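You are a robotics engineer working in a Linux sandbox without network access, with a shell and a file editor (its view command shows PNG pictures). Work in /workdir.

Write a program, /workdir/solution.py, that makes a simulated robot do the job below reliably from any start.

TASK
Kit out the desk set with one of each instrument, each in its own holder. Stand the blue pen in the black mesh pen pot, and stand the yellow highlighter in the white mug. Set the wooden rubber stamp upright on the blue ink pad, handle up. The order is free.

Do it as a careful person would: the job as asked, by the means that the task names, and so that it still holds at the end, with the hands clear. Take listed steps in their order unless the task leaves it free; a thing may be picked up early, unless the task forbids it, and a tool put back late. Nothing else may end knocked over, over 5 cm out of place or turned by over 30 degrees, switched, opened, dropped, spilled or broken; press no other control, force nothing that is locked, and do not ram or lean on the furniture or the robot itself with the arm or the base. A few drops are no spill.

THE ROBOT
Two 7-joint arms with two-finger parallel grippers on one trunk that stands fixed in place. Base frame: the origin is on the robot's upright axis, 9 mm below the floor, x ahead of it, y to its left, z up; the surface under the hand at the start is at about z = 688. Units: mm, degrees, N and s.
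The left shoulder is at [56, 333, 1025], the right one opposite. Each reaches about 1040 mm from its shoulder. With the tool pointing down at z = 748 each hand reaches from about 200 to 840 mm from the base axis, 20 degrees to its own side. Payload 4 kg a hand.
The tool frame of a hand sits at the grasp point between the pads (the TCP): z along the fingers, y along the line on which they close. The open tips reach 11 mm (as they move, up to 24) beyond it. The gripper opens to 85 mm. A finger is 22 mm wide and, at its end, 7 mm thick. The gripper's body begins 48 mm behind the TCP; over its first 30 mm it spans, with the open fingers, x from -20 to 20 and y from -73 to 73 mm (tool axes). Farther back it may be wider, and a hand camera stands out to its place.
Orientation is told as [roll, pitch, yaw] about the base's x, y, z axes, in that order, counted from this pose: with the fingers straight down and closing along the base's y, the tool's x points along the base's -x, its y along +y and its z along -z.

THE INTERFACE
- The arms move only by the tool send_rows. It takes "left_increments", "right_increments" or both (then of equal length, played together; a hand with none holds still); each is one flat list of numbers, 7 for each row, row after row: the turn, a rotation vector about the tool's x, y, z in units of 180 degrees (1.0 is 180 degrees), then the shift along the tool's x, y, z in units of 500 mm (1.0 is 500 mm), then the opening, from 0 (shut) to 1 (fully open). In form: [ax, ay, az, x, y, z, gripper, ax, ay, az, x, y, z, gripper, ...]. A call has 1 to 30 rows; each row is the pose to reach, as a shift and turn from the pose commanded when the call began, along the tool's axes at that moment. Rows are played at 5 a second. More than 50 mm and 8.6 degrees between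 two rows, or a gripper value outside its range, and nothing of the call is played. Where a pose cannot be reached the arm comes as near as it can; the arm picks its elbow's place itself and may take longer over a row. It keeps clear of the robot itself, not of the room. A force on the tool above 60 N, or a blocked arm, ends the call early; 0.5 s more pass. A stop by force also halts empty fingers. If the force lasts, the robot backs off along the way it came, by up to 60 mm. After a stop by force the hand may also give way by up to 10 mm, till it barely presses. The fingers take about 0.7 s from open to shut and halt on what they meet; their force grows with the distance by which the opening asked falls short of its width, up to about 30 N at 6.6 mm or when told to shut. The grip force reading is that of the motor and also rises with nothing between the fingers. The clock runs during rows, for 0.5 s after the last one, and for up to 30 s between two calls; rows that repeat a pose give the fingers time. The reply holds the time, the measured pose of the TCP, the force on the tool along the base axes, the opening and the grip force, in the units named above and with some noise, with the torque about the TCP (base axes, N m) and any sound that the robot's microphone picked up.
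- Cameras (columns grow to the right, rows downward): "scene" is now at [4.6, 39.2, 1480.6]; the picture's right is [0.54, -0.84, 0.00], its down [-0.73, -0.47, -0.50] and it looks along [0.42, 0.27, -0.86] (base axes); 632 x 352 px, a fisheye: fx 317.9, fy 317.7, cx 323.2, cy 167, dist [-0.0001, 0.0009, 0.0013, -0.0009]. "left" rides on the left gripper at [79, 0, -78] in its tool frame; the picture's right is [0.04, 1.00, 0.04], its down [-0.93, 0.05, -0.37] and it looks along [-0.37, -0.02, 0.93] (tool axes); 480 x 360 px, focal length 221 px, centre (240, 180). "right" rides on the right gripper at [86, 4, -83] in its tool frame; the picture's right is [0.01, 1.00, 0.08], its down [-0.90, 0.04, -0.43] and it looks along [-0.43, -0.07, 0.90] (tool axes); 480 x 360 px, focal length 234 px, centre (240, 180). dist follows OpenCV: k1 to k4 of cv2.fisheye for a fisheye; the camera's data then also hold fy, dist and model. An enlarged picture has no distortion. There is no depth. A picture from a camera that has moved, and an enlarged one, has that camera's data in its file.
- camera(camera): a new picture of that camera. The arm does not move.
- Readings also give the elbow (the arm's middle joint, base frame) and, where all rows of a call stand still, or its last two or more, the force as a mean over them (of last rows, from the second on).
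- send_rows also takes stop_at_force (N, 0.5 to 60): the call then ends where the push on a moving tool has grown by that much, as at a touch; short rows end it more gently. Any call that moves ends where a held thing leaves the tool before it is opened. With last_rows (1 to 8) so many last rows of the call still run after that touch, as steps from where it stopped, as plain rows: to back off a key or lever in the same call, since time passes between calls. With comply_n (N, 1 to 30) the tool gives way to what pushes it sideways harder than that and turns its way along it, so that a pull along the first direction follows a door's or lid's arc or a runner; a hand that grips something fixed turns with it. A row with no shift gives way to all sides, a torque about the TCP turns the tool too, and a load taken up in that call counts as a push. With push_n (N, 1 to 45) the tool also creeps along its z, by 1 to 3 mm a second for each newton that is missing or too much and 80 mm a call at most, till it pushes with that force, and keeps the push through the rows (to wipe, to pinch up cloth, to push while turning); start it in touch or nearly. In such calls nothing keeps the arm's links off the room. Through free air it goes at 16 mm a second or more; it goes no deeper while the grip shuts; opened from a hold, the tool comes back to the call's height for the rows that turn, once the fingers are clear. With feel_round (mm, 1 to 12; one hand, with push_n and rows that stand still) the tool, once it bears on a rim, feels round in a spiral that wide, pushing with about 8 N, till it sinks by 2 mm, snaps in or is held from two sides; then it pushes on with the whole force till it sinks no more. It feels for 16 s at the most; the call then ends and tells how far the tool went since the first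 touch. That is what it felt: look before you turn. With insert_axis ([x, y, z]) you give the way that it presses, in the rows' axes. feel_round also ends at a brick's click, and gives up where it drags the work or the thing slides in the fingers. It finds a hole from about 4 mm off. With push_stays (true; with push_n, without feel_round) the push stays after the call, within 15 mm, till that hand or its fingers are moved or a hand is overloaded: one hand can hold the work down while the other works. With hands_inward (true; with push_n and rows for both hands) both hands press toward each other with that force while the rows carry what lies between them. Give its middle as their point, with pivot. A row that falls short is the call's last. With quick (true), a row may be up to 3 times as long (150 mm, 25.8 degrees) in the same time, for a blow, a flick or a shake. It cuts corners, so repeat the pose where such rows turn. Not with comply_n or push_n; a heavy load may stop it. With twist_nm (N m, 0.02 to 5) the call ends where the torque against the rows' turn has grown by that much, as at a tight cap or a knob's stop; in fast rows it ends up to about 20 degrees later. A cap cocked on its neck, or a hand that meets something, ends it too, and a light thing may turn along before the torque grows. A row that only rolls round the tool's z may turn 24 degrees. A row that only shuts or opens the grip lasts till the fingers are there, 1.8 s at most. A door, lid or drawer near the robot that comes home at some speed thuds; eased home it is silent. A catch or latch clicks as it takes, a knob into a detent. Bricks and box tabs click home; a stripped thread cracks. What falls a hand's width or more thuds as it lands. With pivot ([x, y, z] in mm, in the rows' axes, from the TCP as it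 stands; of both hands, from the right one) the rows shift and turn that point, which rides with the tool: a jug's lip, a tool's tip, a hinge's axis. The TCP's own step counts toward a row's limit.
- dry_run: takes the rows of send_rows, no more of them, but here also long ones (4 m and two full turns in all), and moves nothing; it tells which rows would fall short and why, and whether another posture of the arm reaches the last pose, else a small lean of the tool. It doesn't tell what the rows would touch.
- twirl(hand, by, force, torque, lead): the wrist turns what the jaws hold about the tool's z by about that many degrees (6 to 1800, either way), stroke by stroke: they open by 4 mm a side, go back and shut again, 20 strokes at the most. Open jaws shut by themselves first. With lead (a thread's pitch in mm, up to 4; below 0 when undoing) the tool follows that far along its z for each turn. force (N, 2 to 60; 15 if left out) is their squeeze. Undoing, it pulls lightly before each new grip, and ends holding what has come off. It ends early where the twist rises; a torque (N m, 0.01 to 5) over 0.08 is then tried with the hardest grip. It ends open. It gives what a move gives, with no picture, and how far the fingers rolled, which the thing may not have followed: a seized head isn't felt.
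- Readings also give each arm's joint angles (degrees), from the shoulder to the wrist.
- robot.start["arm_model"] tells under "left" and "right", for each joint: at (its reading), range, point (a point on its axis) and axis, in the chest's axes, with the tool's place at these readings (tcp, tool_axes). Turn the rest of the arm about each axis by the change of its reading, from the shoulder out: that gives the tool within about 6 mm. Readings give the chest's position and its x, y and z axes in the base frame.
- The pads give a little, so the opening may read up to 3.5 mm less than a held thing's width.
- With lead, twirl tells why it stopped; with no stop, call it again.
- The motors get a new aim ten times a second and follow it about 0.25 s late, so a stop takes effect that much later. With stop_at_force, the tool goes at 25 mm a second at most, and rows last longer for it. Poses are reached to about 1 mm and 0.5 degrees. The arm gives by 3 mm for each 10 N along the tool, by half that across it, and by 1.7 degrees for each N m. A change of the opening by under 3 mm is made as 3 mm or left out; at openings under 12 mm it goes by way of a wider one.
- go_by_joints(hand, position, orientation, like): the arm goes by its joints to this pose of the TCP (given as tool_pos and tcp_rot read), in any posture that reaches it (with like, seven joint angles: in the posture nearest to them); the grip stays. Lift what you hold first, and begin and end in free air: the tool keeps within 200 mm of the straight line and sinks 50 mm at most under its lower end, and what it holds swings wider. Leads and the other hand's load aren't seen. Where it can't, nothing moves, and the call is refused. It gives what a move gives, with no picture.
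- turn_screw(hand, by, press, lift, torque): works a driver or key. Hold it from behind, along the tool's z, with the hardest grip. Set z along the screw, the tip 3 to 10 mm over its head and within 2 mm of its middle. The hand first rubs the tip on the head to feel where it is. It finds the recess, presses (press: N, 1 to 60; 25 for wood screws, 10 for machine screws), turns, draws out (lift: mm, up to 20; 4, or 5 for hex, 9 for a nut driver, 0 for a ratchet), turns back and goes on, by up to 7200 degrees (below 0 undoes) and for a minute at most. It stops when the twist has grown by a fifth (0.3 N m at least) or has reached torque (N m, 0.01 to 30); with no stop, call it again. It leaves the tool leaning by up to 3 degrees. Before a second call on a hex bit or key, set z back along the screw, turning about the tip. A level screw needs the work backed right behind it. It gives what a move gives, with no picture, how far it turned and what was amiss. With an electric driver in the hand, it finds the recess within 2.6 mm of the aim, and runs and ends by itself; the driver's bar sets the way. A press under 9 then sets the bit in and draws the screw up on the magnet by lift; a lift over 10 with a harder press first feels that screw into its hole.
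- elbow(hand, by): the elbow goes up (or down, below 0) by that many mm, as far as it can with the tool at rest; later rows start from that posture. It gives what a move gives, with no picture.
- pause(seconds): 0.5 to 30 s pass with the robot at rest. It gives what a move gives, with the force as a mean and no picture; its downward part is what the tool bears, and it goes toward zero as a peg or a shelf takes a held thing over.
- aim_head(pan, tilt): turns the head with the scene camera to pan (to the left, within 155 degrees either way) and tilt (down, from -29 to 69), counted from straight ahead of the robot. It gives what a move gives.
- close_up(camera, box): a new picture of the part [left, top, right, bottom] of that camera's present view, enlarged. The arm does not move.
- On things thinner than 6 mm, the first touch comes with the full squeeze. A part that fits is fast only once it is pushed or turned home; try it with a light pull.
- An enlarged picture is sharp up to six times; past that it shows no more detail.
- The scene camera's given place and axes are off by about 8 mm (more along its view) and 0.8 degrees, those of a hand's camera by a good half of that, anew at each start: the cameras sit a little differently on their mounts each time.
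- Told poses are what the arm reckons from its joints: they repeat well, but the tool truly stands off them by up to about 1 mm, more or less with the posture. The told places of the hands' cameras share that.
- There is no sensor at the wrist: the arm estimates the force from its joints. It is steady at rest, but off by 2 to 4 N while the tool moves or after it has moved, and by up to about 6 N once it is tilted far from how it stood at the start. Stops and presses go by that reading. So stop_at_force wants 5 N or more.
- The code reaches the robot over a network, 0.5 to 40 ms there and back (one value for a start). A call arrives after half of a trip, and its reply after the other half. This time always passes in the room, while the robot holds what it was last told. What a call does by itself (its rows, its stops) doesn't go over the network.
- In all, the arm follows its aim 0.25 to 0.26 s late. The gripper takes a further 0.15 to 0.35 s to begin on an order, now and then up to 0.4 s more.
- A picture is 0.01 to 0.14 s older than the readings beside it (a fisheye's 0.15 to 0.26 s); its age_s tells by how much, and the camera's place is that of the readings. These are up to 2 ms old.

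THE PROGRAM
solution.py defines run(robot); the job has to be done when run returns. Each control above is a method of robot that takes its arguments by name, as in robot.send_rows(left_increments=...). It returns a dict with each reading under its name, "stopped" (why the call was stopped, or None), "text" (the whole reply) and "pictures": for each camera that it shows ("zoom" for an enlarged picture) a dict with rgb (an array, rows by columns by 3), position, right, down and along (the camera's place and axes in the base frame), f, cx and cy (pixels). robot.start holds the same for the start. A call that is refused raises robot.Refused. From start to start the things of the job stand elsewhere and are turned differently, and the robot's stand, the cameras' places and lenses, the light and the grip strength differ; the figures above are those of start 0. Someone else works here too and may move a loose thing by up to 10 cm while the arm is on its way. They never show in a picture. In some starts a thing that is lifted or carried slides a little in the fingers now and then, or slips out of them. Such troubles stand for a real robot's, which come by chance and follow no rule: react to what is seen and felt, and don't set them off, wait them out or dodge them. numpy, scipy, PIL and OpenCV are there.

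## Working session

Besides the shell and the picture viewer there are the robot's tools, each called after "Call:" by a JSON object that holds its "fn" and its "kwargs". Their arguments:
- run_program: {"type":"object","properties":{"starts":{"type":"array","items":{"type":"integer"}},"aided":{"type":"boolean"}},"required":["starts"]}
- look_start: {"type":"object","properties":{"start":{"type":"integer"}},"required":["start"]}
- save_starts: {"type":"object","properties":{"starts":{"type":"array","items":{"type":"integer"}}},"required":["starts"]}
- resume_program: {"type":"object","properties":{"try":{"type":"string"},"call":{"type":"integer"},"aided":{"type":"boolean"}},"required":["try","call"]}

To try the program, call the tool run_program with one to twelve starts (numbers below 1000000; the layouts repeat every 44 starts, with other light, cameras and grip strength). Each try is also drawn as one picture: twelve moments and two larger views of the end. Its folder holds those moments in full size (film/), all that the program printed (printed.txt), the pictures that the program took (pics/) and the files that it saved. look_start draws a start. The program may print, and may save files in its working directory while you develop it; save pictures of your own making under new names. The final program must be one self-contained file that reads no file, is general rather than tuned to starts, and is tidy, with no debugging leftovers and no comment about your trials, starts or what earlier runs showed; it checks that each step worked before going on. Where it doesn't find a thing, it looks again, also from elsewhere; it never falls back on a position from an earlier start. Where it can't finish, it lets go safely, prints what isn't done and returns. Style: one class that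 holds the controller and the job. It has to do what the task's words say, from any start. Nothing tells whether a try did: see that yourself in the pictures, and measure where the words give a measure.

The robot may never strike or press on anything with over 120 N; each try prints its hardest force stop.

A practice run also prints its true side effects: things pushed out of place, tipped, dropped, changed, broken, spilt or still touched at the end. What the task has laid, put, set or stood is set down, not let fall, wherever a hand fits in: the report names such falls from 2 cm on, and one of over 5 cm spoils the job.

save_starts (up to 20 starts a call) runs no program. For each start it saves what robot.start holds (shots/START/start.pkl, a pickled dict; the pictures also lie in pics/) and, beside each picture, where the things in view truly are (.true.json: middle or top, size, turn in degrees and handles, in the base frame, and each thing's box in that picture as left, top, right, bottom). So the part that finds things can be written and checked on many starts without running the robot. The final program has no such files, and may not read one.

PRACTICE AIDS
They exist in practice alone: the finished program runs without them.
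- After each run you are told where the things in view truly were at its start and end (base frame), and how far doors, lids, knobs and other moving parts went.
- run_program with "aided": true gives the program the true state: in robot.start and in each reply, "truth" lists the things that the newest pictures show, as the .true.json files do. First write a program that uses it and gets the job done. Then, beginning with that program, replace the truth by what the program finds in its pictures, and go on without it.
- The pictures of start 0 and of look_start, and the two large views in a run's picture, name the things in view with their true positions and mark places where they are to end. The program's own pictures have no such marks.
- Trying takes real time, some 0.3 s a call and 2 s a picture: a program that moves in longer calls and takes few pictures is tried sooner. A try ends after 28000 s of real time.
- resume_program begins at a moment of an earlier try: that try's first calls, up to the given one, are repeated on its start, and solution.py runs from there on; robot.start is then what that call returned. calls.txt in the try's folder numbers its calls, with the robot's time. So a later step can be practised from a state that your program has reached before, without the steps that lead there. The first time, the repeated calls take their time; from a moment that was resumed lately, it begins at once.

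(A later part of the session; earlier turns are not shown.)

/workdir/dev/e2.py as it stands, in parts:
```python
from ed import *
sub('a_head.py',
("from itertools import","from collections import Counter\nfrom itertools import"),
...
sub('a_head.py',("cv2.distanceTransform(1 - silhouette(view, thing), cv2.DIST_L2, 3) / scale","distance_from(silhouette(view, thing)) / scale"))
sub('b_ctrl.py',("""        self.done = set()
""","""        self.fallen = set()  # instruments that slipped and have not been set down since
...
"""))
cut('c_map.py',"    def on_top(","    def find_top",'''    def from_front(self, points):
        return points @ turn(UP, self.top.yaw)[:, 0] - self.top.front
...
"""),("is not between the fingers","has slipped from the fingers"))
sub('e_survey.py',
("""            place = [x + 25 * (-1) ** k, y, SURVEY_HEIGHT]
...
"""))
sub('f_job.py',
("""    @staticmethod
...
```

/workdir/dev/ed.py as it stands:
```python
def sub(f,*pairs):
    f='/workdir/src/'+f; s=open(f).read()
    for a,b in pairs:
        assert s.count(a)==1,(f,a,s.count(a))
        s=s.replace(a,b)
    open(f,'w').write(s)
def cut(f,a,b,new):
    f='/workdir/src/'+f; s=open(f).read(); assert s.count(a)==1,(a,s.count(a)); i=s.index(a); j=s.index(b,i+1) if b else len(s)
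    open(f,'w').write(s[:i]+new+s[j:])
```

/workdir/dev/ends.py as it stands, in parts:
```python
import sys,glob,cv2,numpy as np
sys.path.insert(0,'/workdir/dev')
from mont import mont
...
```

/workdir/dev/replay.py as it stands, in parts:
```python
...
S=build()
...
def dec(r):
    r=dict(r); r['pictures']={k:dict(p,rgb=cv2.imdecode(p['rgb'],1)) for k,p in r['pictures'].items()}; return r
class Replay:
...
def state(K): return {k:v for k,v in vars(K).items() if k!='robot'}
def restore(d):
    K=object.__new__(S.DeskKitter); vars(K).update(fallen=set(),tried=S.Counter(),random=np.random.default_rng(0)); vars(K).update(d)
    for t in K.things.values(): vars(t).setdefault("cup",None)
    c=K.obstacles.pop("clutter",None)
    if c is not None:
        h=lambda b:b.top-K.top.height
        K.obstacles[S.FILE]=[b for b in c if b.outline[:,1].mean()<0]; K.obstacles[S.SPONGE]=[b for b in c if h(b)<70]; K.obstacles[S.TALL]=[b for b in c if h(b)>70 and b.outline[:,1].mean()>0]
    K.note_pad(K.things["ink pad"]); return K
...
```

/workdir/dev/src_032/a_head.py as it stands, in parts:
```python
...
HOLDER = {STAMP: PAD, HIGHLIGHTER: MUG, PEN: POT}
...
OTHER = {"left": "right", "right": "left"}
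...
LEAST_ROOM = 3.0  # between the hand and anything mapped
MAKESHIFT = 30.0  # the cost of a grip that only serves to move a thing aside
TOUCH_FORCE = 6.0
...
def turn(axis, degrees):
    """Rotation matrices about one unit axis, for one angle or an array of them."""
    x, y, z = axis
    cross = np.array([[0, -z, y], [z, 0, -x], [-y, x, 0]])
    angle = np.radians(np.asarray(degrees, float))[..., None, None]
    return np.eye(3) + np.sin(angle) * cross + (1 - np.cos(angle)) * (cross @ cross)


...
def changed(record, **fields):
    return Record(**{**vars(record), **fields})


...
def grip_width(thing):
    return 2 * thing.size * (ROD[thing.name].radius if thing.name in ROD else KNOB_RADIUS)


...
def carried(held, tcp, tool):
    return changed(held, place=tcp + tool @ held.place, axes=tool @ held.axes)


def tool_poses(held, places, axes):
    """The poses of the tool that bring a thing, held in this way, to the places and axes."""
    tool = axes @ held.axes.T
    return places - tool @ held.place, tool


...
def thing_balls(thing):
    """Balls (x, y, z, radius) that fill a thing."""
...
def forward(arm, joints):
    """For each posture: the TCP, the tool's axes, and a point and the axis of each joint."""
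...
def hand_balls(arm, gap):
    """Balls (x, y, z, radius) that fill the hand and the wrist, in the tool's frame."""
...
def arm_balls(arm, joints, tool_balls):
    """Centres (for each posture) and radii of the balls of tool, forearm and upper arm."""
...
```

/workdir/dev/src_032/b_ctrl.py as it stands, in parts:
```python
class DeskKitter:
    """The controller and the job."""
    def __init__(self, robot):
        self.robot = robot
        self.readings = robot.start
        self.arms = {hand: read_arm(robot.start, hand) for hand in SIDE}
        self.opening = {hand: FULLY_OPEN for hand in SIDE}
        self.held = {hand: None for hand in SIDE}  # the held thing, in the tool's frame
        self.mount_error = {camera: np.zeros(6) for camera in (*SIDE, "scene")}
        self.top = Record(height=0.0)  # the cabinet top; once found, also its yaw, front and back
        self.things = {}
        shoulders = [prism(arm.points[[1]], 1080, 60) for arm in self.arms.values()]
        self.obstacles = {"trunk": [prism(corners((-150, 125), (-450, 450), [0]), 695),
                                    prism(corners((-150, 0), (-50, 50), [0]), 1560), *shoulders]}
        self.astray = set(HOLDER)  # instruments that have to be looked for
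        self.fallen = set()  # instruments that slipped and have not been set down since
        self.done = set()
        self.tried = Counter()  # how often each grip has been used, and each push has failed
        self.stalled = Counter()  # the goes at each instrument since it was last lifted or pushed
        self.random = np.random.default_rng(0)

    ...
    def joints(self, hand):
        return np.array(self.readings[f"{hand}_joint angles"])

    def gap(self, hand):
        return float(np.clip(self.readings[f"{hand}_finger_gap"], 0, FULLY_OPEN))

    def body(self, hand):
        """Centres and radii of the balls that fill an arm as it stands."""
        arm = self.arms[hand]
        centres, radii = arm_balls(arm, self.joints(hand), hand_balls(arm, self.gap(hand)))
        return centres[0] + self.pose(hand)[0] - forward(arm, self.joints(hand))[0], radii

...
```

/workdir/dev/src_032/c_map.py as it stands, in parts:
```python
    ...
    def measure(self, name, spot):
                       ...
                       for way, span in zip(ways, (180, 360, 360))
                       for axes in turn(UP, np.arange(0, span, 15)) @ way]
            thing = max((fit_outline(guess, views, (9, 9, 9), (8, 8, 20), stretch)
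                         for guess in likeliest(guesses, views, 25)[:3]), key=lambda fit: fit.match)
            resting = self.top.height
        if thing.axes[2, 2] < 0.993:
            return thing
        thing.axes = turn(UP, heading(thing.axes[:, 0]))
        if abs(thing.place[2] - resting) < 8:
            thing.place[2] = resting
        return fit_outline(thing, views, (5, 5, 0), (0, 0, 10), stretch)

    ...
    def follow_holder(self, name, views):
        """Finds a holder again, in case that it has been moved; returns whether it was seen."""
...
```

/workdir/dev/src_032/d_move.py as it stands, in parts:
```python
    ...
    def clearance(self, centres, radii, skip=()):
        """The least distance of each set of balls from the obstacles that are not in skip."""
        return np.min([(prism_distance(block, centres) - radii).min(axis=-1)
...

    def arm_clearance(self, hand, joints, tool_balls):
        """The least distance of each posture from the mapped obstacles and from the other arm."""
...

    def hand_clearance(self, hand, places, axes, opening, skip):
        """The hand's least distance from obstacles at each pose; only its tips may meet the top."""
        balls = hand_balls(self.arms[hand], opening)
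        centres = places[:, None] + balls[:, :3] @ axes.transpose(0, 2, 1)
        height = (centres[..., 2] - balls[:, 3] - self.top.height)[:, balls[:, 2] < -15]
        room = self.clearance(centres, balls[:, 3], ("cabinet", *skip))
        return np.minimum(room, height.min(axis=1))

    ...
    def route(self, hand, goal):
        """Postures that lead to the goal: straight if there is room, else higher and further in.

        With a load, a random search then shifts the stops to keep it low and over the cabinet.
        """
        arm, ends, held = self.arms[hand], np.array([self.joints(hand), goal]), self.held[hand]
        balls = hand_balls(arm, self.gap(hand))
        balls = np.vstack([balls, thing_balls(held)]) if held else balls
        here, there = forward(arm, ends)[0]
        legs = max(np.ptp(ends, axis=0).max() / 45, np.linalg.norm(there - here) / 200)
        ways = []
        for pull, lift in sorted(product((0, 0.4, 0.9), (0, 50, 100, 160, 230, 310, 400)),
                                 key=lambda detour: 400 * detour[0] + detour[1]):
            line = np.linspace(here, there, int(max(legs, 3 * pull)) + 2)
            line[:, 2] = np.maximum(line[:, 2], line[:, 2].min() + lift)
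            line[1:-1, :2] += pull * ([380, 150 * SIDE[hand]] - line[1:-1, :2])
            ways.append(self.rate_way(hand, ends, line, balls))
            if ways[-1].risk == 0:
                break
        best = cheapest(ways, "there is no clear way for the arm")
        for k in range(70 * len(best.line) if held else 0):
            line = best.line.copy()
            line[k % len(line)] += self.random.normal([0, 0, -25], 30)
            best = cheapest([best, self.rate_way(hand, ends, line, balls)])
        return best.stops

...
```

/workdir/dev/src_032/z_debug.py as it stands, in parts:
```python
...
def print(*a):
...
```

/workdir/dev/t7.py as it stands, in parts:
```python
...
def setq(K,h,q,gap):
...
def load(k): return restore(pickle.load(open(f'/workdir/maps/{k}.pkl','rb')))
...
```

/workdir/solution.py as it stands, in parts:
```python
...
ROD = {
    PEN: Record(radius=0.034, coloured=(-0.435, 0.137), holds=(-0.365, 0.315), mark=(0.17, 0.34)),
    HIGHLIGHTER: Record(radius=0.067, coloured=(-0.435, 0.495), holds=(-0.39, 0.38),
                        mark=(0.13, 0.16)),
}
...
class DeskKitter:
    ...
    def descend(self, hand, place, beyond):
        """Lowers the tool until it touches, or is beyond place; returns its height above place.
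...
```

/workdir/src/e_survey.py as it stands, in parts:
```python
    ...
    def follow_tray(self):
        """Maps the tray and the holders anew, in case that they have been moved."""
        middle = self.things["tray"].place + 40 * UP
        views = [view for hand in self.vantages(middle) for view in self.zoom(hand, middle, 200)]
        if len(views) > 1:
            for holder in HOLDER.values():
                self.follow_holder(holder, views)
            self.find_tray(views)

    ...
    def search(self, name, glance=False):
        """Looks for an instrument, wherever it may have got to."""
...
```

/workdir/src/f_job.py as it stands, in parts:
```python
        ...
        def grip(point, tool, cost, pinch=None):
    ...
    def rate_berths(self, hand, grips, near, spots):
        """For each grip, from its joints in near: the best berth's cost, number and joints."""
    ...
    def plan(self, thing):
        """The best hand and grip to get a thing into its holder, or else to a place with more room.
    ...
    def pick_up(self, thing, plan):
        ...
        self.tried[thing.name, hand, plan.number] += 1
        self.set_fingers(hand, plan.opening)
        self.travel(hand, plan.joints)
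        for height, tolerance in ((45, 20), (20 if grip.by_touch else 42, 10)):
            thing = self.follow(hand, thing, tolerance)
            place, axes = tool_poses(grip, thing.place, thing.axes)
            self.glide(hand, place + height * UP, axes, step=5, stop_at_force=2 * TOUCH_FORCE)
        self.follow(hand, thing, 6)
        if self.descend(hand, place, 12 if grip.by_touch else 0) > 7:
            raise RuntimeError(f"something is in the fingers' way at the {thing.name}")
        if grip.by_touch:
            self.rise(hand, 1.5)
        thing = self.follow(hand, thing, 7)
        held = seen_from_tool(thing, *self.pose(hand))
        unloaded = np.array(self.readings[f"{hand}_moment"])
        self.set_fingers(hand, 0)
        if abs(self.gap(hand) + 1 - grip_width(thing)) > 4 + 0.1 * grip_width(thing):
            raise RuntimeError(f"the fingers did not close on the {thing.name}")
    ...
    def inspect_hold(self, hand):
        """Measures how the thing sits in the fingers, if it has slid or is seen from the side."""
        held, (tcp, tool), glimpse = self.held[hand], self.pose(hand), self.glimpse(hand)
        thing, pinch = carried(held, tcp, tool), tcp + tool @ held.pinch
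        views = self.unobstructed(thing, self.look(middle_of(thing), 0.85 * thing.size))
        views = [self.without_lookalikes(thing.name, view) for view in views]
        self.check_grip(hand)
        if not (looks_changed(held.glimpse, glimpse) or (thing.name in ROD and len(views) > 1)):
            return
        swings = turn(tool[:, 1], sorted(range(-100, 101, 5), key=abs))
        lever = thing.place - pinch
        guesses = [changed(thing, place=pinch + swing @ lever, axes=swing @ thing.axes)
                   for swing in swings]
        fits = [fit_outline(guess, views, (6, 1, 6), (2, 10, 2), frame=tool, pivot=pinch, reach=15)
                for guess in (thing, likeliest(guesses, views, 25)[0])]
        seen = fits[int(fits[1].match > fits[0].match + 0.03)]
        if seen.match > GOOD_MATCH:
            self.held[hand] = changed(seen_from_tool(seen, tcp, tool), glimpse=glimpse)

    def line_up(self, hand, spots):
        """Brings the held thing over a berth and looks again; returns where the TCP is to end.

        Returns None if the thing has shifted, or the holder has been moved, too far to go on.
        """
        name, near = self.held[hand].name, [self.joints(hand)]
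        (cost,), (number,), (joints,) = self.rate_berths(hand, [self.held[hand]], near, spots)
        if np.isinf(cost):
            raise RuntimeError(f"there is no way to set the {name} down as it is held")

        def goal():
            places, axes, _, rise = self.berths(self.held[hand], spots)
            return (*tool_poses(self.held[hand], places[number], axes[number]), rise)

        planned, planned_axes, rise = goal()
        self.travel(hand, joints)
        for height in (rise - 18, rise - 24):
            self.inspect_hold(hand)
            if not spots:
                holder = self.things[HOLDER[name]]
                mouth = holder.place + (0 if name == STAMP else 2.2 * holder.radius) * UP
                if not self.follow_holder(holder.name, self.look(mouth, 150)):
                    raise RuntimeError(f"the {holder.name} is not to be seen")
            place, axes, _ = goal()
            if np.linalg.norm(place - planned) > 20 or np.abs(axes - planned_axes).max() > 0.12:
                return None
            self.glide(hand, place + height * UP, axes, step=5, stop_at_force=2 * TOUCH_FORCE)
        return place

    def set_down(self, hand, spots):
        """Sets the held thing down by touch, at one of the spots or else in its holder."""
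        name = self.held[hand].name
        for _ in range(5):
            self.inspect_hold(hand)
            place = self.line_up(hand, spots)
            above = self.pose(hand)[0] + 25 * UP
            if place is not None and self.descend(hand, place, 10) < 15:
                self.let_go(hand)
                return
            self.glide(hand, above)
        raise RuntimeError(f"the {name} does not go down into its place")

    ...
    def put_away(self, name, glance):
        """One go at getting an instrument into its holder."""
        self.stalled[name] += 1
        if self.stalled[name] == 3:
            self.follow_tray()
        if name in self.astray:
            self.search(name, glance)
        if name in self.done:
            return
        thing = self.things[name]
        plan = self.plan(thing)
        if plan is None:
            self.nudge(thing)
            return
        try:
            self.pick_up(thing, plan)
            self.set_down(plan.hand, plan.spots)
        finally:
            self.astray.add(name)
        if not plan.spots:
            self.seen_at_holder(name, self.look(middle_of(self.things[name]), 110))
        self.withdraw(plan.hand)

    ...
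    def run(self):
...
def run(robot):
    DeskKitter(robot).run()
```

```bash
cd /workdir; cat > dev/t36.py <<'EOF'
from replay import *
import copy
R=Replay('034_cut141'); K=S.DeskKitter(R)
class Halt(Exception): pass
orig=S.DeskKitter.travel
def tr(K,hand,goal):
    if R.i==493:
        K.readings.pop('pictures',None); pickle.dump((state(K),hand,goal),open('/tmp/s141.pkl','wb')); raise Halt
    orig(K,hand,goal)
S.DeskKitter.travel=tr
try: K.run()
except Halt: pass
hand='right'; arm=K.arms[hand]; held=K.held[hand]
Q=[K.joints(hand)]+[np.array(R.L[k][2]['right_joint angles']) for k in range(493,498)]
path=np.vstack([np.linspace(a,b,6)[:-1] for a,b in zip(Q,Q[1:])]+[Q[-1]])
def swung(a):
    T=S.turn([0,1,0],a); return S.changed(held,place=held.pinch+T@(held.place-held.pinch),axes=T@held.axes)
only=[n for n in K.obstacles if n!='mug']
tcp=S.forward(arm,path)[0]
cols=[K.arm_clearance(hand,path,np.vstack([S.hand_balls(arm,17),S.thing_balls(held)]))]
for b in [S.hand_balls(arm,17)]+[S.thing_balls(swung(a)) for a in (0,-14,-25)]:
    cols.append(K.clearance(*S.arm_balls(arm,path,b),only))
print('tcp | all | mug: hand, rod 0, -14, -25 | joint distance from ends')
print(np.c_[tcp,np.array(cols).T,np.abs(path[:,None]-path[[0,-1]]).max(2)])
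EOF
cd dev && python3 t36.py
```

```text
Setback: the highlighter has slipped from the fingers
Setback: the highlighter has slipped from the fingers
Setback: the highlighter has slipped from the fingers
Setback: the highlighter has slipped from the fingers
tcp | all | mug: hand, rod 0, -14, -25 | joint distance from ends
[[ 646.1 -397.8  859.4    3.5  200.3  241.7  241.6  241.5    0.    42.6]
 [ 652.8 -393.8  862.     3.4  199.3  239.3  239.2  239.3    0.9   42.3]
 [ 659.4 -389.7  864.7    4.5  198.2  237.   237.   237.     1.8   41.9]
 [ 666.  -385.4  867.4    5.9  197.   234.9  235.   234.9    2.6   41.6]
 [ 672.5 -381.   870.3    7.2  196.9  232.4  232.5  233.1    3.5   41.2]
 [ 678.8 -376.6  873.1    5.9  197.2  230.5  230.7  230.9    4.4   40.9]
 [ 676.8 -339.3  874.3    5.3  168.1  200.9  201.4  201.6    4.6   38. ]
 [ 672.5 -302.6  875.5    7.2  139.5  172.7  172.9  172.9    7.5   35.1]
 [ 666.1 -266.4  876.8   11.5  113.2  141.9  141.9  141.7   10.3   32.3]
 [ 657.6 -230.9  878.3   17.9   89.2  111.6  111.6  111.3   13.2   29.4]
 [ 647.1 -196.3  879.8   20.    65.2   82.    81.8   81.7   16.1   26.5]
 [ 632.5 -162.1  888.5   25.2   47.6   50.8   50.4   50.1   18.8   23.8]
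 [ 616.  -129.3  897.2   22.3   26.4   22.3   19.8   19.7   21.5   21.1]
 [ 597.5  -97.9  906.    11.5   17.    11.5   -6.3  -10.    24.1   18.5]
 [ 577.3  -68.1  914.9   20.5   24.4   20.5    0.6    3.6   26.8   16. ]
 [ 555.5  -40.   923.8   29.2   39.7   29.2   13.8    5.2   29.5   16.5]
 [ 548.6  -12.8  915.3   21.2   56.1   21.2    1.3   -8.1   31.1   14.3]
 [ 540.3   14.1  906.9   13.7   79.4   13.7   -2.8    1.6   32.7   12. ]
 [ 530.6   40.7  898.4   18.9  104.3   22.3   20.7   25.2   34.4    9.8]
 [ 519.5   66.9  889.9   19.7  107.6   43.5   44.8   49.5   36.     7.5]
 [ 507.3   92.4  881.5   36.6  115.3   68.    69.5   74.5   37.6    5.3]
 [ 503.8  103.9  877.9   45.4  120.2   79.5   81.    86.    38.6    4.2]
 [ 499.9  115.3  874.3   54.9  125.9   91.    92.5   97.6   39.6    3.2]
 [ 495.8  126.6  870.7   66.1  132.2  102.5  104.   109.2   40.6    2.1]
 [ 491.3  137.9  867.1   72.3  139.2  114.   115.6  120.7   41.6    1.1]
 [ 486.6  149.1  863.4   68.6  146.6  125.5  127.1  132.3   42.6    0. ]]
```

```bash
cd /workdir; cat > /tmp/sw.py <<'EOF'
import glob,re,numpy as np
D={}
for f in glob.glob('/workdir/runs/0[123]*/dbg.txt'):
    prev=None
    for l in open(f):
        if ' plan(' in l: prev=None
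        m=re.search(r'inspect_hold.*pitch (\S+) (\w+)',l)
        if m:
            p=float(m[1])
            if prev is not None and int(l[1:].split()[0])-pi>7: D.setdefault(m[2],[]).append(p-prev)
            prev=p; pi=int(l[1:].split()[0])
for k,v in D.items():
    v=np.array(v); print(k,len(v),np.sort(v[np.abs(v)>7]).round())
EOF
python3 /tmp/sw.py; grep -n "arm_clearance" src/*.py; ls maps | wc -l; head -40 dev/t7.py; for f in dev/t2[0-8].py dev/t3[0-5].py; do echo "$f: $(grep -c route $f)"; done | tr '\n' ' '
```

```text
stamp 342 [-78. -66. -10.  -8.  -8.  -7.   7.   7.   9.   9.  10.  10.  10.  10.
  10.  23.]
highlighter 436 [-13. -10. -10. -10.  -9.  -7.  -7.  11.  17.  25.]
pen 394 [-14. -14. -11. -10. -10.  -7.   8.   8.   8.   9.  12.  12.  12.  17.]
src/d_move.py:10:    def arm_clearance(self, hand, joints, tool_balls):
src/d_move.py:48:            space = np.min([self.arm_clearance(hand, joints, wrist) - 12 for joints in both], 0)
src/d_move.py:74:        room = self.arm_clearance(hand, path, balls)
49
from replay import *
def setq(K,h,q,gap):
    p,R,_,_=S.forward(K.arms[h],q); K.readings=dict(K.readings); K.readings.update({h+'_joint angles':q,h+'_tool_pos':p[0],h+'_finger_gap':gap,h+'_tcp_rot':S.Rotation.from_matrix(R[0]@S.FINGERS_DOWN).as_euler('xyz',degrees=True)})
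def load(k): return restore(pickle.load(open(f'/workdir/maps/{k}.pkl','rb')))
if __name__=='__main__':
  for k in sys.argv[1:]:
    K=load(k); r0=K.readings
    if k=='14': K.things['pen'].place[:2]=674,356; K.note(K.things['pen'])
    for n in S.HOLDER:
        if n not in K.things: continue
        t=time.time(); K.readings=r0; p=K.plan(K.things[n]); t1=time.time()-t
        if p is None:
            try: r=K.plan_nudge(K.things[n]); print(k,n,'NUDGE',r.hand,round(r.cost),r.start-K.things[n].place,r.shift,r.axes[:,2],r.axes[:,0],f'{time.time()-t:.1f}s')
            except RuntimeError as e: print(k,e,f'{time.time()-t:.1f}s')
            continue
        c,b,q=K.rate_berths(p.hand,[p.grip],[p.joints],p.spots); K.obstacles.pop(n); setq(K,p.hand,p.joints,S.grip_width(p.grip)); K.held[p.hand]=p.grip
        t=time.time(); s=K.route(p.hand,q[0]); K.held[p.hand]=None; P=S.forward(K.arms[p.hand],np.vstack([p.joints,s]))[0]-[0,0,K.top.height]
        print(k,f"{n[:3]} {p.hand[0]} {p.cost:.0f} {'ASIDE' if p.spots else ''} {t1:.1f}s {time.time()-t:.1f}s",' '.join('%d,%d,%d'%tuple(x) for x in P))
dev/t20.py: 0 dev/t21.py: 0 dev/t22.py: 0 dev/t23.py: 0 dev/t24.py: 0 dev/t25.py: 0 dev/t26.py: 0 dev/t27.py: 0 dev/t28.py: 0 dev/t30.py: 0 dev/t31.py: 0 dev/t32.py: 0 dev/t33.py: 0 dev/t34.py: 0 dev/t35.py: 0 
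```

```bash
cd /workdir; cat > dev/t37.py <<'EOF'
from t7 import *
def report(K,hand,goal,tag):
    held=K.held[hand]; arm=K.arms[hand]; t=time.process_time()
    try: s=K.route(hand,goal)
    except RuntimeError as e: print(tag,e); return
    t=time.process_time()-t
    Q=[K.joints(hand),*s]; path=np.vstack([np.linspace(a,b,25) for a,b in zip(Q,Q[1:])]); P=S.forward(arm,path)[0]
    out=[K.clearance(*S.arm_balls(arm,path,S.hand_balls(arm,K.gap(hand))))]
    for sw in ((0,),(-25,25)) if held else ():
        b=np.vstack([S.thing_balls(S.changed(held,place=held.pinch+T@(held.place-held.pinch),axes=T@held.axes)) for T in S.turn([0,1,0],sw)])
        c,r=S.arm_balls(arm,path,b); out.append(K.clearance(c[:,:len(b)],r[:len(b)]))
    return [t,len(s),P[:,2].max()-K.top.height,P[:,2].mean()-K.top.height]+[o.min() for o in out]+[out[0].min()-min(out[0][[0,-1]].min(),40)]
if __name__=='__main__':
    st,hand,goal=pickle.load(open('/tmp/s141.pkl','rb')); print('141',np.array(report(restore(st),hand,goal,'141')))
    A=[];B=[]
    for k in sorted(int(f[:-4]) for f in os.listdir('/workdir/maps') if f[:-4].isdigit())[::2]:
        for n in S.HOLDER:
            K=load(k)
            if n not in K.things: continue
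            f=f'/tmp/plan_{k}_{n}.pkl'
            if not os.path.exists(f):
                p=K.plan(K.things[n]); pickle.dump((p,p and K.rate_berths(p.hand,[p.grip],[p.joints],p.spots)[2][0]),open(f,'wb'))
            p,q=pickle.load(open(f,'rb'))
            if p is None: continue
            B.append(report(K,p.hand,p.joints,(k,n,'empty')))
            K.obstacles.pop(n); setq(K,p.hand,p.joints,S.grip_width(p.grip)); K.held[p.hand]=p.grip
            A.append(report(K,p.hand,q,(k,n)))
    print('time stops maxh meanh | room arm, load, swung, arm loss; percentiles 0 10 50 90 100')
    for X in A,B: print(np.percentile([x for x in X if x],[0,10,50,90,100],axis=0))
EOF
cd dev; time timeout 560 python3 t37.py
```

```text
141 [  1.1   5.  154.3 114.3   5.5   3.1 -10.  -25.2]
time stops maxh meanh | room arm, load, swung, arm loss; percentiles 0 10 50 90 100
[[  0.7   3.  179.8 136.8  24.7  27.5 -14.3  -2.4]
 [  0.8   4.  207.2 160.5  32.6  32.8  -3.8  -0.2]
 [  1.4   5.  256.8 176.9  50.   39.9  13.7  10. ]
 [  1.8   5.  283.1 197.   74.3  41.1  39.2  34.3]
 [  2.6   6.  299.  229.7  76.6  42.3  43.6  36.6]]
[[  0.    2.  443.3 258.7  16.9  -0.3]
 [  0.    3.  451.  277.9  31.7   0. ]
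 [  0.    4.  514.  313.4  49.1   9.1]
 [  0.    6.  543.7 346.7  69.5  29.5]
 [  0.1   7.  553.  444.4  78.5  38.5]]
real	2m7.362s
user	2m29.390s
sys	0m0.408s
```

```bash
cd /workdir; cat > /tmp/e.py <<'EOF'
import sys; sys.path.insert(0,'/workdir/dev')
from ed import *
cut('d_move.py','    def arm_clearance(','    def hand_clearance(','''    def arm_clearance(self, hand, centres, radii):
        """The distance of each of an arm's balls from the obstacles and from the other arm."""
        others, sizes = self.body(OTHER[hand])
        apart = (cdist(centres.reshape(-1, 3), others) - sizes).min(axis=1)
        apart = apart.reshape(len(centres), -1) - 15
        return np.minimum(self.clearance(centres[..., None, :], 0), apart) - radii

''')
sub('d_move.py',
('''            space = np.min([self.arm_clearance(hand, joints, wrist) - 12 for joints in both], 0)
''','''            space = np.min([self.arm_clearance(hand, *arm_balls(arm, joints, wrist)) - 12
                            for joints in both], axis=(0, 2))
'''),
('''        room = self.arm_clearance(hand, path, balls)
        wanted = np.min(room[[0, -1]] - 3 + np.abs(path[:, None] - ends).max(axis=2) / 2, axis=1)
        risk = 20000 * max((1 / np.maximum(room, 1) - 1 / np.clip(wanted, 1, 40)).max(), 0)
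        if room.min() < min(8, room[0] - 2, room[-1] - 2):
''','''        centres, radii = arm_balls(arm, path, balls)
        room = self.arm_clearance(hand, centres, radii)
        from_ends = np.linalg.norm(centres[:, None] - centres[[0, -1]], axis=-1)
        wanted = np.clip(np.min(room[[0, -1]] - 3 + from_ends / 3, axis=1), 1, TRAVEL_ROOM)
        risk = 10000 * np.maximum(1 / np.maximum(room, 1) - 1 / wanted, 0).max(axis=1).sum()
        if room.min() < min(8, room[[0, -1]].min() - 2):
'''),
('''        With a load, a random search then shifts the stops to keep it low and over the cabinet.
''','''        A load gets room to swing in the fingers, and a random search then shifts the stops to keep
        it low and over the cabinet.
'''),
('''        balls = np.vstack([balls, thing_balls(held)]) if held else balls
''','''        if held:
            balls = np.vstack([balls, *(thing_balls(swung(held, by)) for by in (-15, 0, 15))])
'''))
sub('a_head.py',('''MAKESHIFT = 30.0''','''TRAVEL_ROOM = 40.0  # wanted round the arm and its load on the way from place to place
MAKESHIFT = 30.0'''),
('''def tool_poses(''','''def swung(held, degrees):
    """A held thing after it has turned between the pads."""
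    swing = turn([0, 1, 0], degrees)
    place = held.pinch + swing @ (held.place - held.pinch)
    return changed(held, place=place, axes=swing @ held.axes)


def tool_poses('''))
sub('f_job.py',('''        swings = turn(tool[:, 1], sorted(range(-100, 101, 5), key=abs))
        lever = thing.place - pinch
        guesses = [changed(thing, place=pinch + swing @ lever, axes=swing @ thing.axes)
                   for swing in swings]
''','''        swings = sorted(range(-100, 101, 5), key=abs)
        guesses = [carried(swung(held, by), tcp, tool) for by in swings]
'''))
EOF
python3 /tmp/e.py; cd dev; time timeout 560 python3 t37.py
```

```text
141 [  1.4   5.  200.4 161.8  30.7   3.5  -0.4   0. ]
time stops maxh meanh | room arm, load, swung, arm loss; percentiles 0 10 50 90 100
[[  0.8   4.  182.1 141.1  24.7  28.7   8.   -0.3]
 [  0.9   4.  209.1 165.2  34.8  37.2  21.8   0. ]
 [  1.6   5.  252.8 184.1  51.2  41.1  30.9  11.2]
 [  2.2   5.  286.7 207.7  74.3  43.6  41.8  34.3]
 [  3.3   6.  298.7 217.4  76.6  45.2  44.3  36.6]]
[[  0.    2.  443.3 258.7  16.9  -0.3]
 [  0.    3.  451.  277.9  31.7   0. ]
 [  0.    4.  514.  313.4  49.1   9.1]
 [  0.1   6.  543.7 341.4  69.5  29.5]
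 [  0.2   7.  553.  444.4  78.5  38.5]]
real	1m1.328s
user	1m5.785s
sys	0m0.135s
```

```bash
cd /workdir; cat > /tmp/e.py <<'EOF'
import sys; sys.path.insert(0,'/workdir/dev')
from ed import *
sub('b_ctrl.py',('''# instruments that have to be looked for''','''# the things that have to be looked for'''))
sub('e_survey.py',('''            for holder in HOLDER.values():
                self.follow_holder(holder, views)
''','''            self.astray -= {name for name in HOLDER.values() if self.follow_holder(name, views)}
'''))
sub('f_job.py',('''                    raise RuntimeError(f"the {holder.name} is not to be seen")
''','''                    self.astray.add(holder.name)
                    raise RuntimeError(f"the {holder.name} is not to be seen")
'''),
('''        if self.stalled[name] == 3:
            self.follow_tray()
''','''        if self.stalled[name] == 3 or HOLDER[name] in self.astray:
            self.follow_tray()
        if HOLDER[name] in self.astray:
            raise RuntimeError(f"the {HOLDER[name]} is nowhere to be seen")
'''))
EOF
grep -q "self.astray.add(holder.name)" src/f_job.py || python3 /tmp/e.py
cat > dev/t38.py <<'EOF'
from t7 import *
st,hand,goal=pickle.load(open('/tmp/s141.pkl','rb'))
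for seed in range(4):
    K=restore(st); K.random=np.random.default_rng(seed); arm=K.arms[hand]; held=K.held[hand]
    Q=[K.joints(hand),*K.route(hand,goal)]; path=np.vstack([np.linspace(a,b,25) for a,b in zip(Q,Q[1:])])
    print(S.forward(arm,np.array(Q))[0].round().tolist())
    for name in ('mug','tray','wall'):
        only=[n for n in K.obstacles if n!=name]
        print('  ',name,np.array([K.clearance(*S.arm_balls(arm,path,b),only).min() for b in [S.hand_balls(arm,17)]+[S.thing_balls(S.swung(held,a)) for a in (0,-14,-25)]]))
EOF
cd dev; python3 t38.py; cd ..; dev/mk.sh; rm -rf runs/034_start141/pics runs/034_start141/log.pkl
```

```text
[[646.0, -398.0, 859.0], [639.0, -411.0, 909.0], [576.0, -208.0, 977.0], [560.0, -56.0, 977.0], [508.0, 82.0, 947.0], [486.0, 149.0, 864.0]]
   mug [77.4 61.8 39.4 23.3]
   tray [30.7  3.5 -0.1 -0.4]
   wall [33.6 45.6 45.6 45.6]
[[646.0, -398.0, 859.0], [626.0, -439.0, 907.0], [617.0, -282.0, 951.0], [562.0, -45.0, 973.0], [530.0, 80.0, 950.0], [486.0, 149.0, 864.0]]
   mug [66.1 60.8 38.3 22.3]
   tray [27.3  3.5 -0.1 -0.4]
   wall [33.6 45.6 45.6 45.6]
[[646.0, -398.0, 859.0], [642.0, -437.0, 911.0], [601.0, -269.0, 957.0], [569.0, -56.0, 967.0], [528.0, 68.0, 958.0], [486.0, 149.0, 864.0]]
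   mug [64.  61.3 38.1 21.1]
   tray [30.7  3.5 -0.1 -0.4]
   wall [33.6 45.6 45.6 45.6]
[[646.0, -398.0, 859.0], [630.0, -447.0, 920.0], [616.0, -218.0, 962.0], [541.0, -32.0, 974.0], [493.0, 112.0, 935.0], [486.0, 149.0, 864.0]]
   mug [67.7 62.8 40.7 25.2]
   tray [29.4  3.5 -0.1 -0.4]
   wall [33.6 45.6 45.6 45.6]
2075 solution.py
```

```bash
cd /workdir; cat > /tmp/he.py <<'EOF'
import glob,re,numpy as np
D={}
for f in sorted(glob.glob('/workdir/runs/0[123]*/dbg.txt')):
    if int(f.split('/')[3][:3])<16: continue
    for l in open(f):
        m=re.search(r'find_loose\S+ stamp.*ERR \[([^\]]*)\]',l)
        if m: D[f.split('start')[1].split('/')[0]]=float(m[1].split()[2]); break
print(len(D),sorted(D.items(),key=lambda kv:kv[1])[:6],sorted(D.items(),key=lambda kv:kv[1])[-6:],np.std(list(D.values())),np.mean(list(D.values())))
EOF
python3 /tmp/he.py; python3 dev/chk.py 034_start14[234] 2>&1 | tail -12 | cut -c1-250
```

```text
83 [('88', -7.9), ('104', -7.3), ('23', -2.9), ('118', -2.9), ('91', -2.4), ('100', -2.3)] [('105', 1.7), ('127', 1.7), ('143', 1.7), ('140', 2.8), ('99', 3.0), ('141', 6.1)] 1.8140489787209255 -0.2373493975903614
034_start142 pen -15 t77 z3 hig -21 t73 z7 stamp 2 t0 F5 moved {} hold err 3 NONE 0 aside 0 nudge 0 ref 0 done 9
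034_start143 pen -13 t83 z3 hig -19 t76 z7 stamp 2 t0 F6 moved {'pen pot': 3} hold err 6 NONE 0 aside 0 nudge 0 ref 0 done 9
034_start144 pen -12 t78 z3 hig -18 t75 z5 stamp 3 t0 F7 moved {} hold err 4 NONE 0 aside 0 nudge 0 ref 0 done 9
```

```bash
cd /workdir; ls -d runs/*start88 runs/*start104; for d in runs/*start88 runs/*start104; do echo $d; grep -E "find_cup|find_loose" $d/dbg.txt | head -6 | cut -c1-160; grep -E "descend|Setback|DONE|Done" $d/dbg.txt | head -14| cut -c1-120; done; grep -c seen_foot runs/*start88/solution.py runs/*start104/solution.py
```

```text
runs/025_start88
runs/026_start104
runs/025_start88
#119 t91 find_cup(0.9s) mug [483.7 133.6 690.4] r 37.1 m 0.89 ERR [-1.   0.6 -0.9] n4
#119 t91 find_cup(0.1s) mug [483.6 133.6 690.8] r 37.1 m 0.89 ERR [-1.   0.6 -0.5] n4
#119 t91 find_cup(0.5s) pen pot [383.3 140.5 690.8] r 35.9 m 0.50 ERR [ 1.3 -1.5 -0.5] n4
#119 t91 find_loose(0.8s) stamp [485.2 344.1 716.1] yaw 107 zz 1.00 sz 76 m 0.84 ERR [ 2.2  0.1 -7.9] dyaw 1 tilt 0
#119 t91 find_loose(0.3s) highlighter [ 362.4 -179.9  694.3] yaw 175 zz 1.00 sz 114 m 0.94 ERR [-0.6  0.1 -1.7] dyaw 0 tilt 0
#119 t91 find_loose(0.3s) pen [370.3 319.5 691. ] yaw 170 zz 1.00 sz 127 m 0.86 ERR [-0.7 -0.5 -1. ] dyaw -0 tilt 0
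#130 t118 descend(0.0s) -0.0 F [1.3, 0.5, 0.2] False
#170 t146 descend(0.0s) 1.5 F [-1.2, -0.4, 0.1] True
#192 t186 descend(0.0s) -0.8 F [-0.6, 2.7, 2.9] True
#234 t222 descend(0.0s) 1.3 F [-0.3, 1.7, 1.7] True
#259 t271 descend(0.0s) -0.4 F [0.7, 1.1, 0.5] True
#299 t307 descend(0.0s) -2.1 F [-0.6, -1.1, -0.3] True
Done: stamp to the ink pad
Done: highlighter to the mug
Done: pen to the pen pot
runs/026_start104
#120 t100 find_cup(1.0s) mug [507.5 -49.8 710.1] r 34.9 m 0.92 ERR [-0.9  1.7  0.5] n4
#120 t100 find_cup(0.1s) mug [507.6 -49.8 710.6] r 34.9 m 0.92 ERR [-0.9  1.7  1. ] n4
#120 t100 find_cup(0.6s) pen pot [396.1 -27.2 710.6] r 40.9 m 0.50 ERR [ 1.1 -0.2 -0.4] n4
#120 t100 find_loose(0.8s) stamp [521.1 130.1 735.7] yaw 87 zz 1.00 sz 78 m 0.84 ERR [ 2.1  0.1 -7.3] dyaw 1 tilt 0
#120 t100 find_loose(0.3s) highlighter [ 303.2 -398.7  713.5] yaw 163 zz 1.00 sz 107 m 0.95 ERR [-0.8  0.3 -0.5] dyaw -0 tilt 0
#120 t100 find_loose(0.4s) pen [400.5 153.8 711.3] yaw 157 zz 1.00 sz 146 m 0.82 ERR [-0.5 -0.2  0.3] dyaw -0 tilt 0
#131 t127 descend(0.0s) -0.1 F [-0.3, -0.2, -0.3] False
#171 t155 descend(0.0s) -9.9 F [-0.8, -0.6, -2.2] False
#193 t190 descend(0.0s) -1.9 F [0.7, 1.4, 0.6] True
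#235 t225 descend(0.0s) 0.3 F [-1.0, -0.1, 3.1] True
#258 t263 descend(0.0s) -1.4 F [-0.8, 1.1, 0.7] True
#298 t296 descend(0.0s) -2.3 F [0.0, 0.9, 1.3] True
Done: stamp to the ink pad
Done: highlighter to the mug
Done: pen to the pen pot
runs/025_start88/solution.py:3
runs/026_start104/solution.py:3
```

```bash
cd /workdir; cat > /tmp/e.py <<'EOF'
import sys; sys.path.insert(0,'/workdir/dev')
from ed import *
sub('c_map.py',('''        if abs(thing.place[2] - resting) < 8:
''','''        if thing.place[2] < resting + 8:
'''))
sub('f_job.py',('''        if self.descend(hand, place, 12 if grip.by_touch else 0) > 7:
''','''        early = 7 if self.stalled[thing.name] < 3 else 14  # the top may lie higher than it looked
        if self.descend(hand, place, 12 if grip.by_touch else 0) > early:
'''),
('''self.descend(hand, place, 10) < 15''','''self.descend(hand, place, 10 if name in ROD else 16) < 15'''))
EOF
grep -q "early = 7" src/f_job.py || python3 /tmp/e.py
dev/mk.sh final; awk 'length>100' solution.py; grep -n -i -E "truth|debug|pickle|open\(|trial|start [0-9]|harness" solution.py; python3 - <<'EOF'
import ast,re,collections
s=open('/workdir/solution.py').read(); t=ast.parse(s)
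names=[n.name for n in ast.walk(t) if isinstance(n,ast.FunctionDef)]+[x.id for n in t.body if isinstance(n,ast.Assign) for g in n.targets for x in ast.walk(g) if isinstance(x,ast.Name)]+[a.asname or a.name for n in t.body if isinstance(n,(ast.Import,ast.ImportFrom)) for a in n.names]
print('unused',[n for n in names if len(re.findall(r'\b'+n+r'\b',s))<2])
for f in ast.walk(t):
    if isinstance(f,ast.FunctionDef):
        st={x.id for x in ast.walk(f) if isinstance(x,ast.Name) and isinstance(x.ctx,ast.Store)}|{a.arg for a in f.args.args}; ld={x.id for x in ast.walk(f) if isinstance(x,ast.Name) and isinstance(x.ctx,ast.Load)}
        if st-ld-{'_'}: print(f.name,st-ld-{'_'})
EOF
cp solution.py dev/final_035.py; rm -rf dev/src_035; cp -r src dev/src_035
```

```text
2002 solution.py
unused ['__init__']
find_handle {'self'}
find_at_cup {'self'}
find_on_pad {'self'}
```

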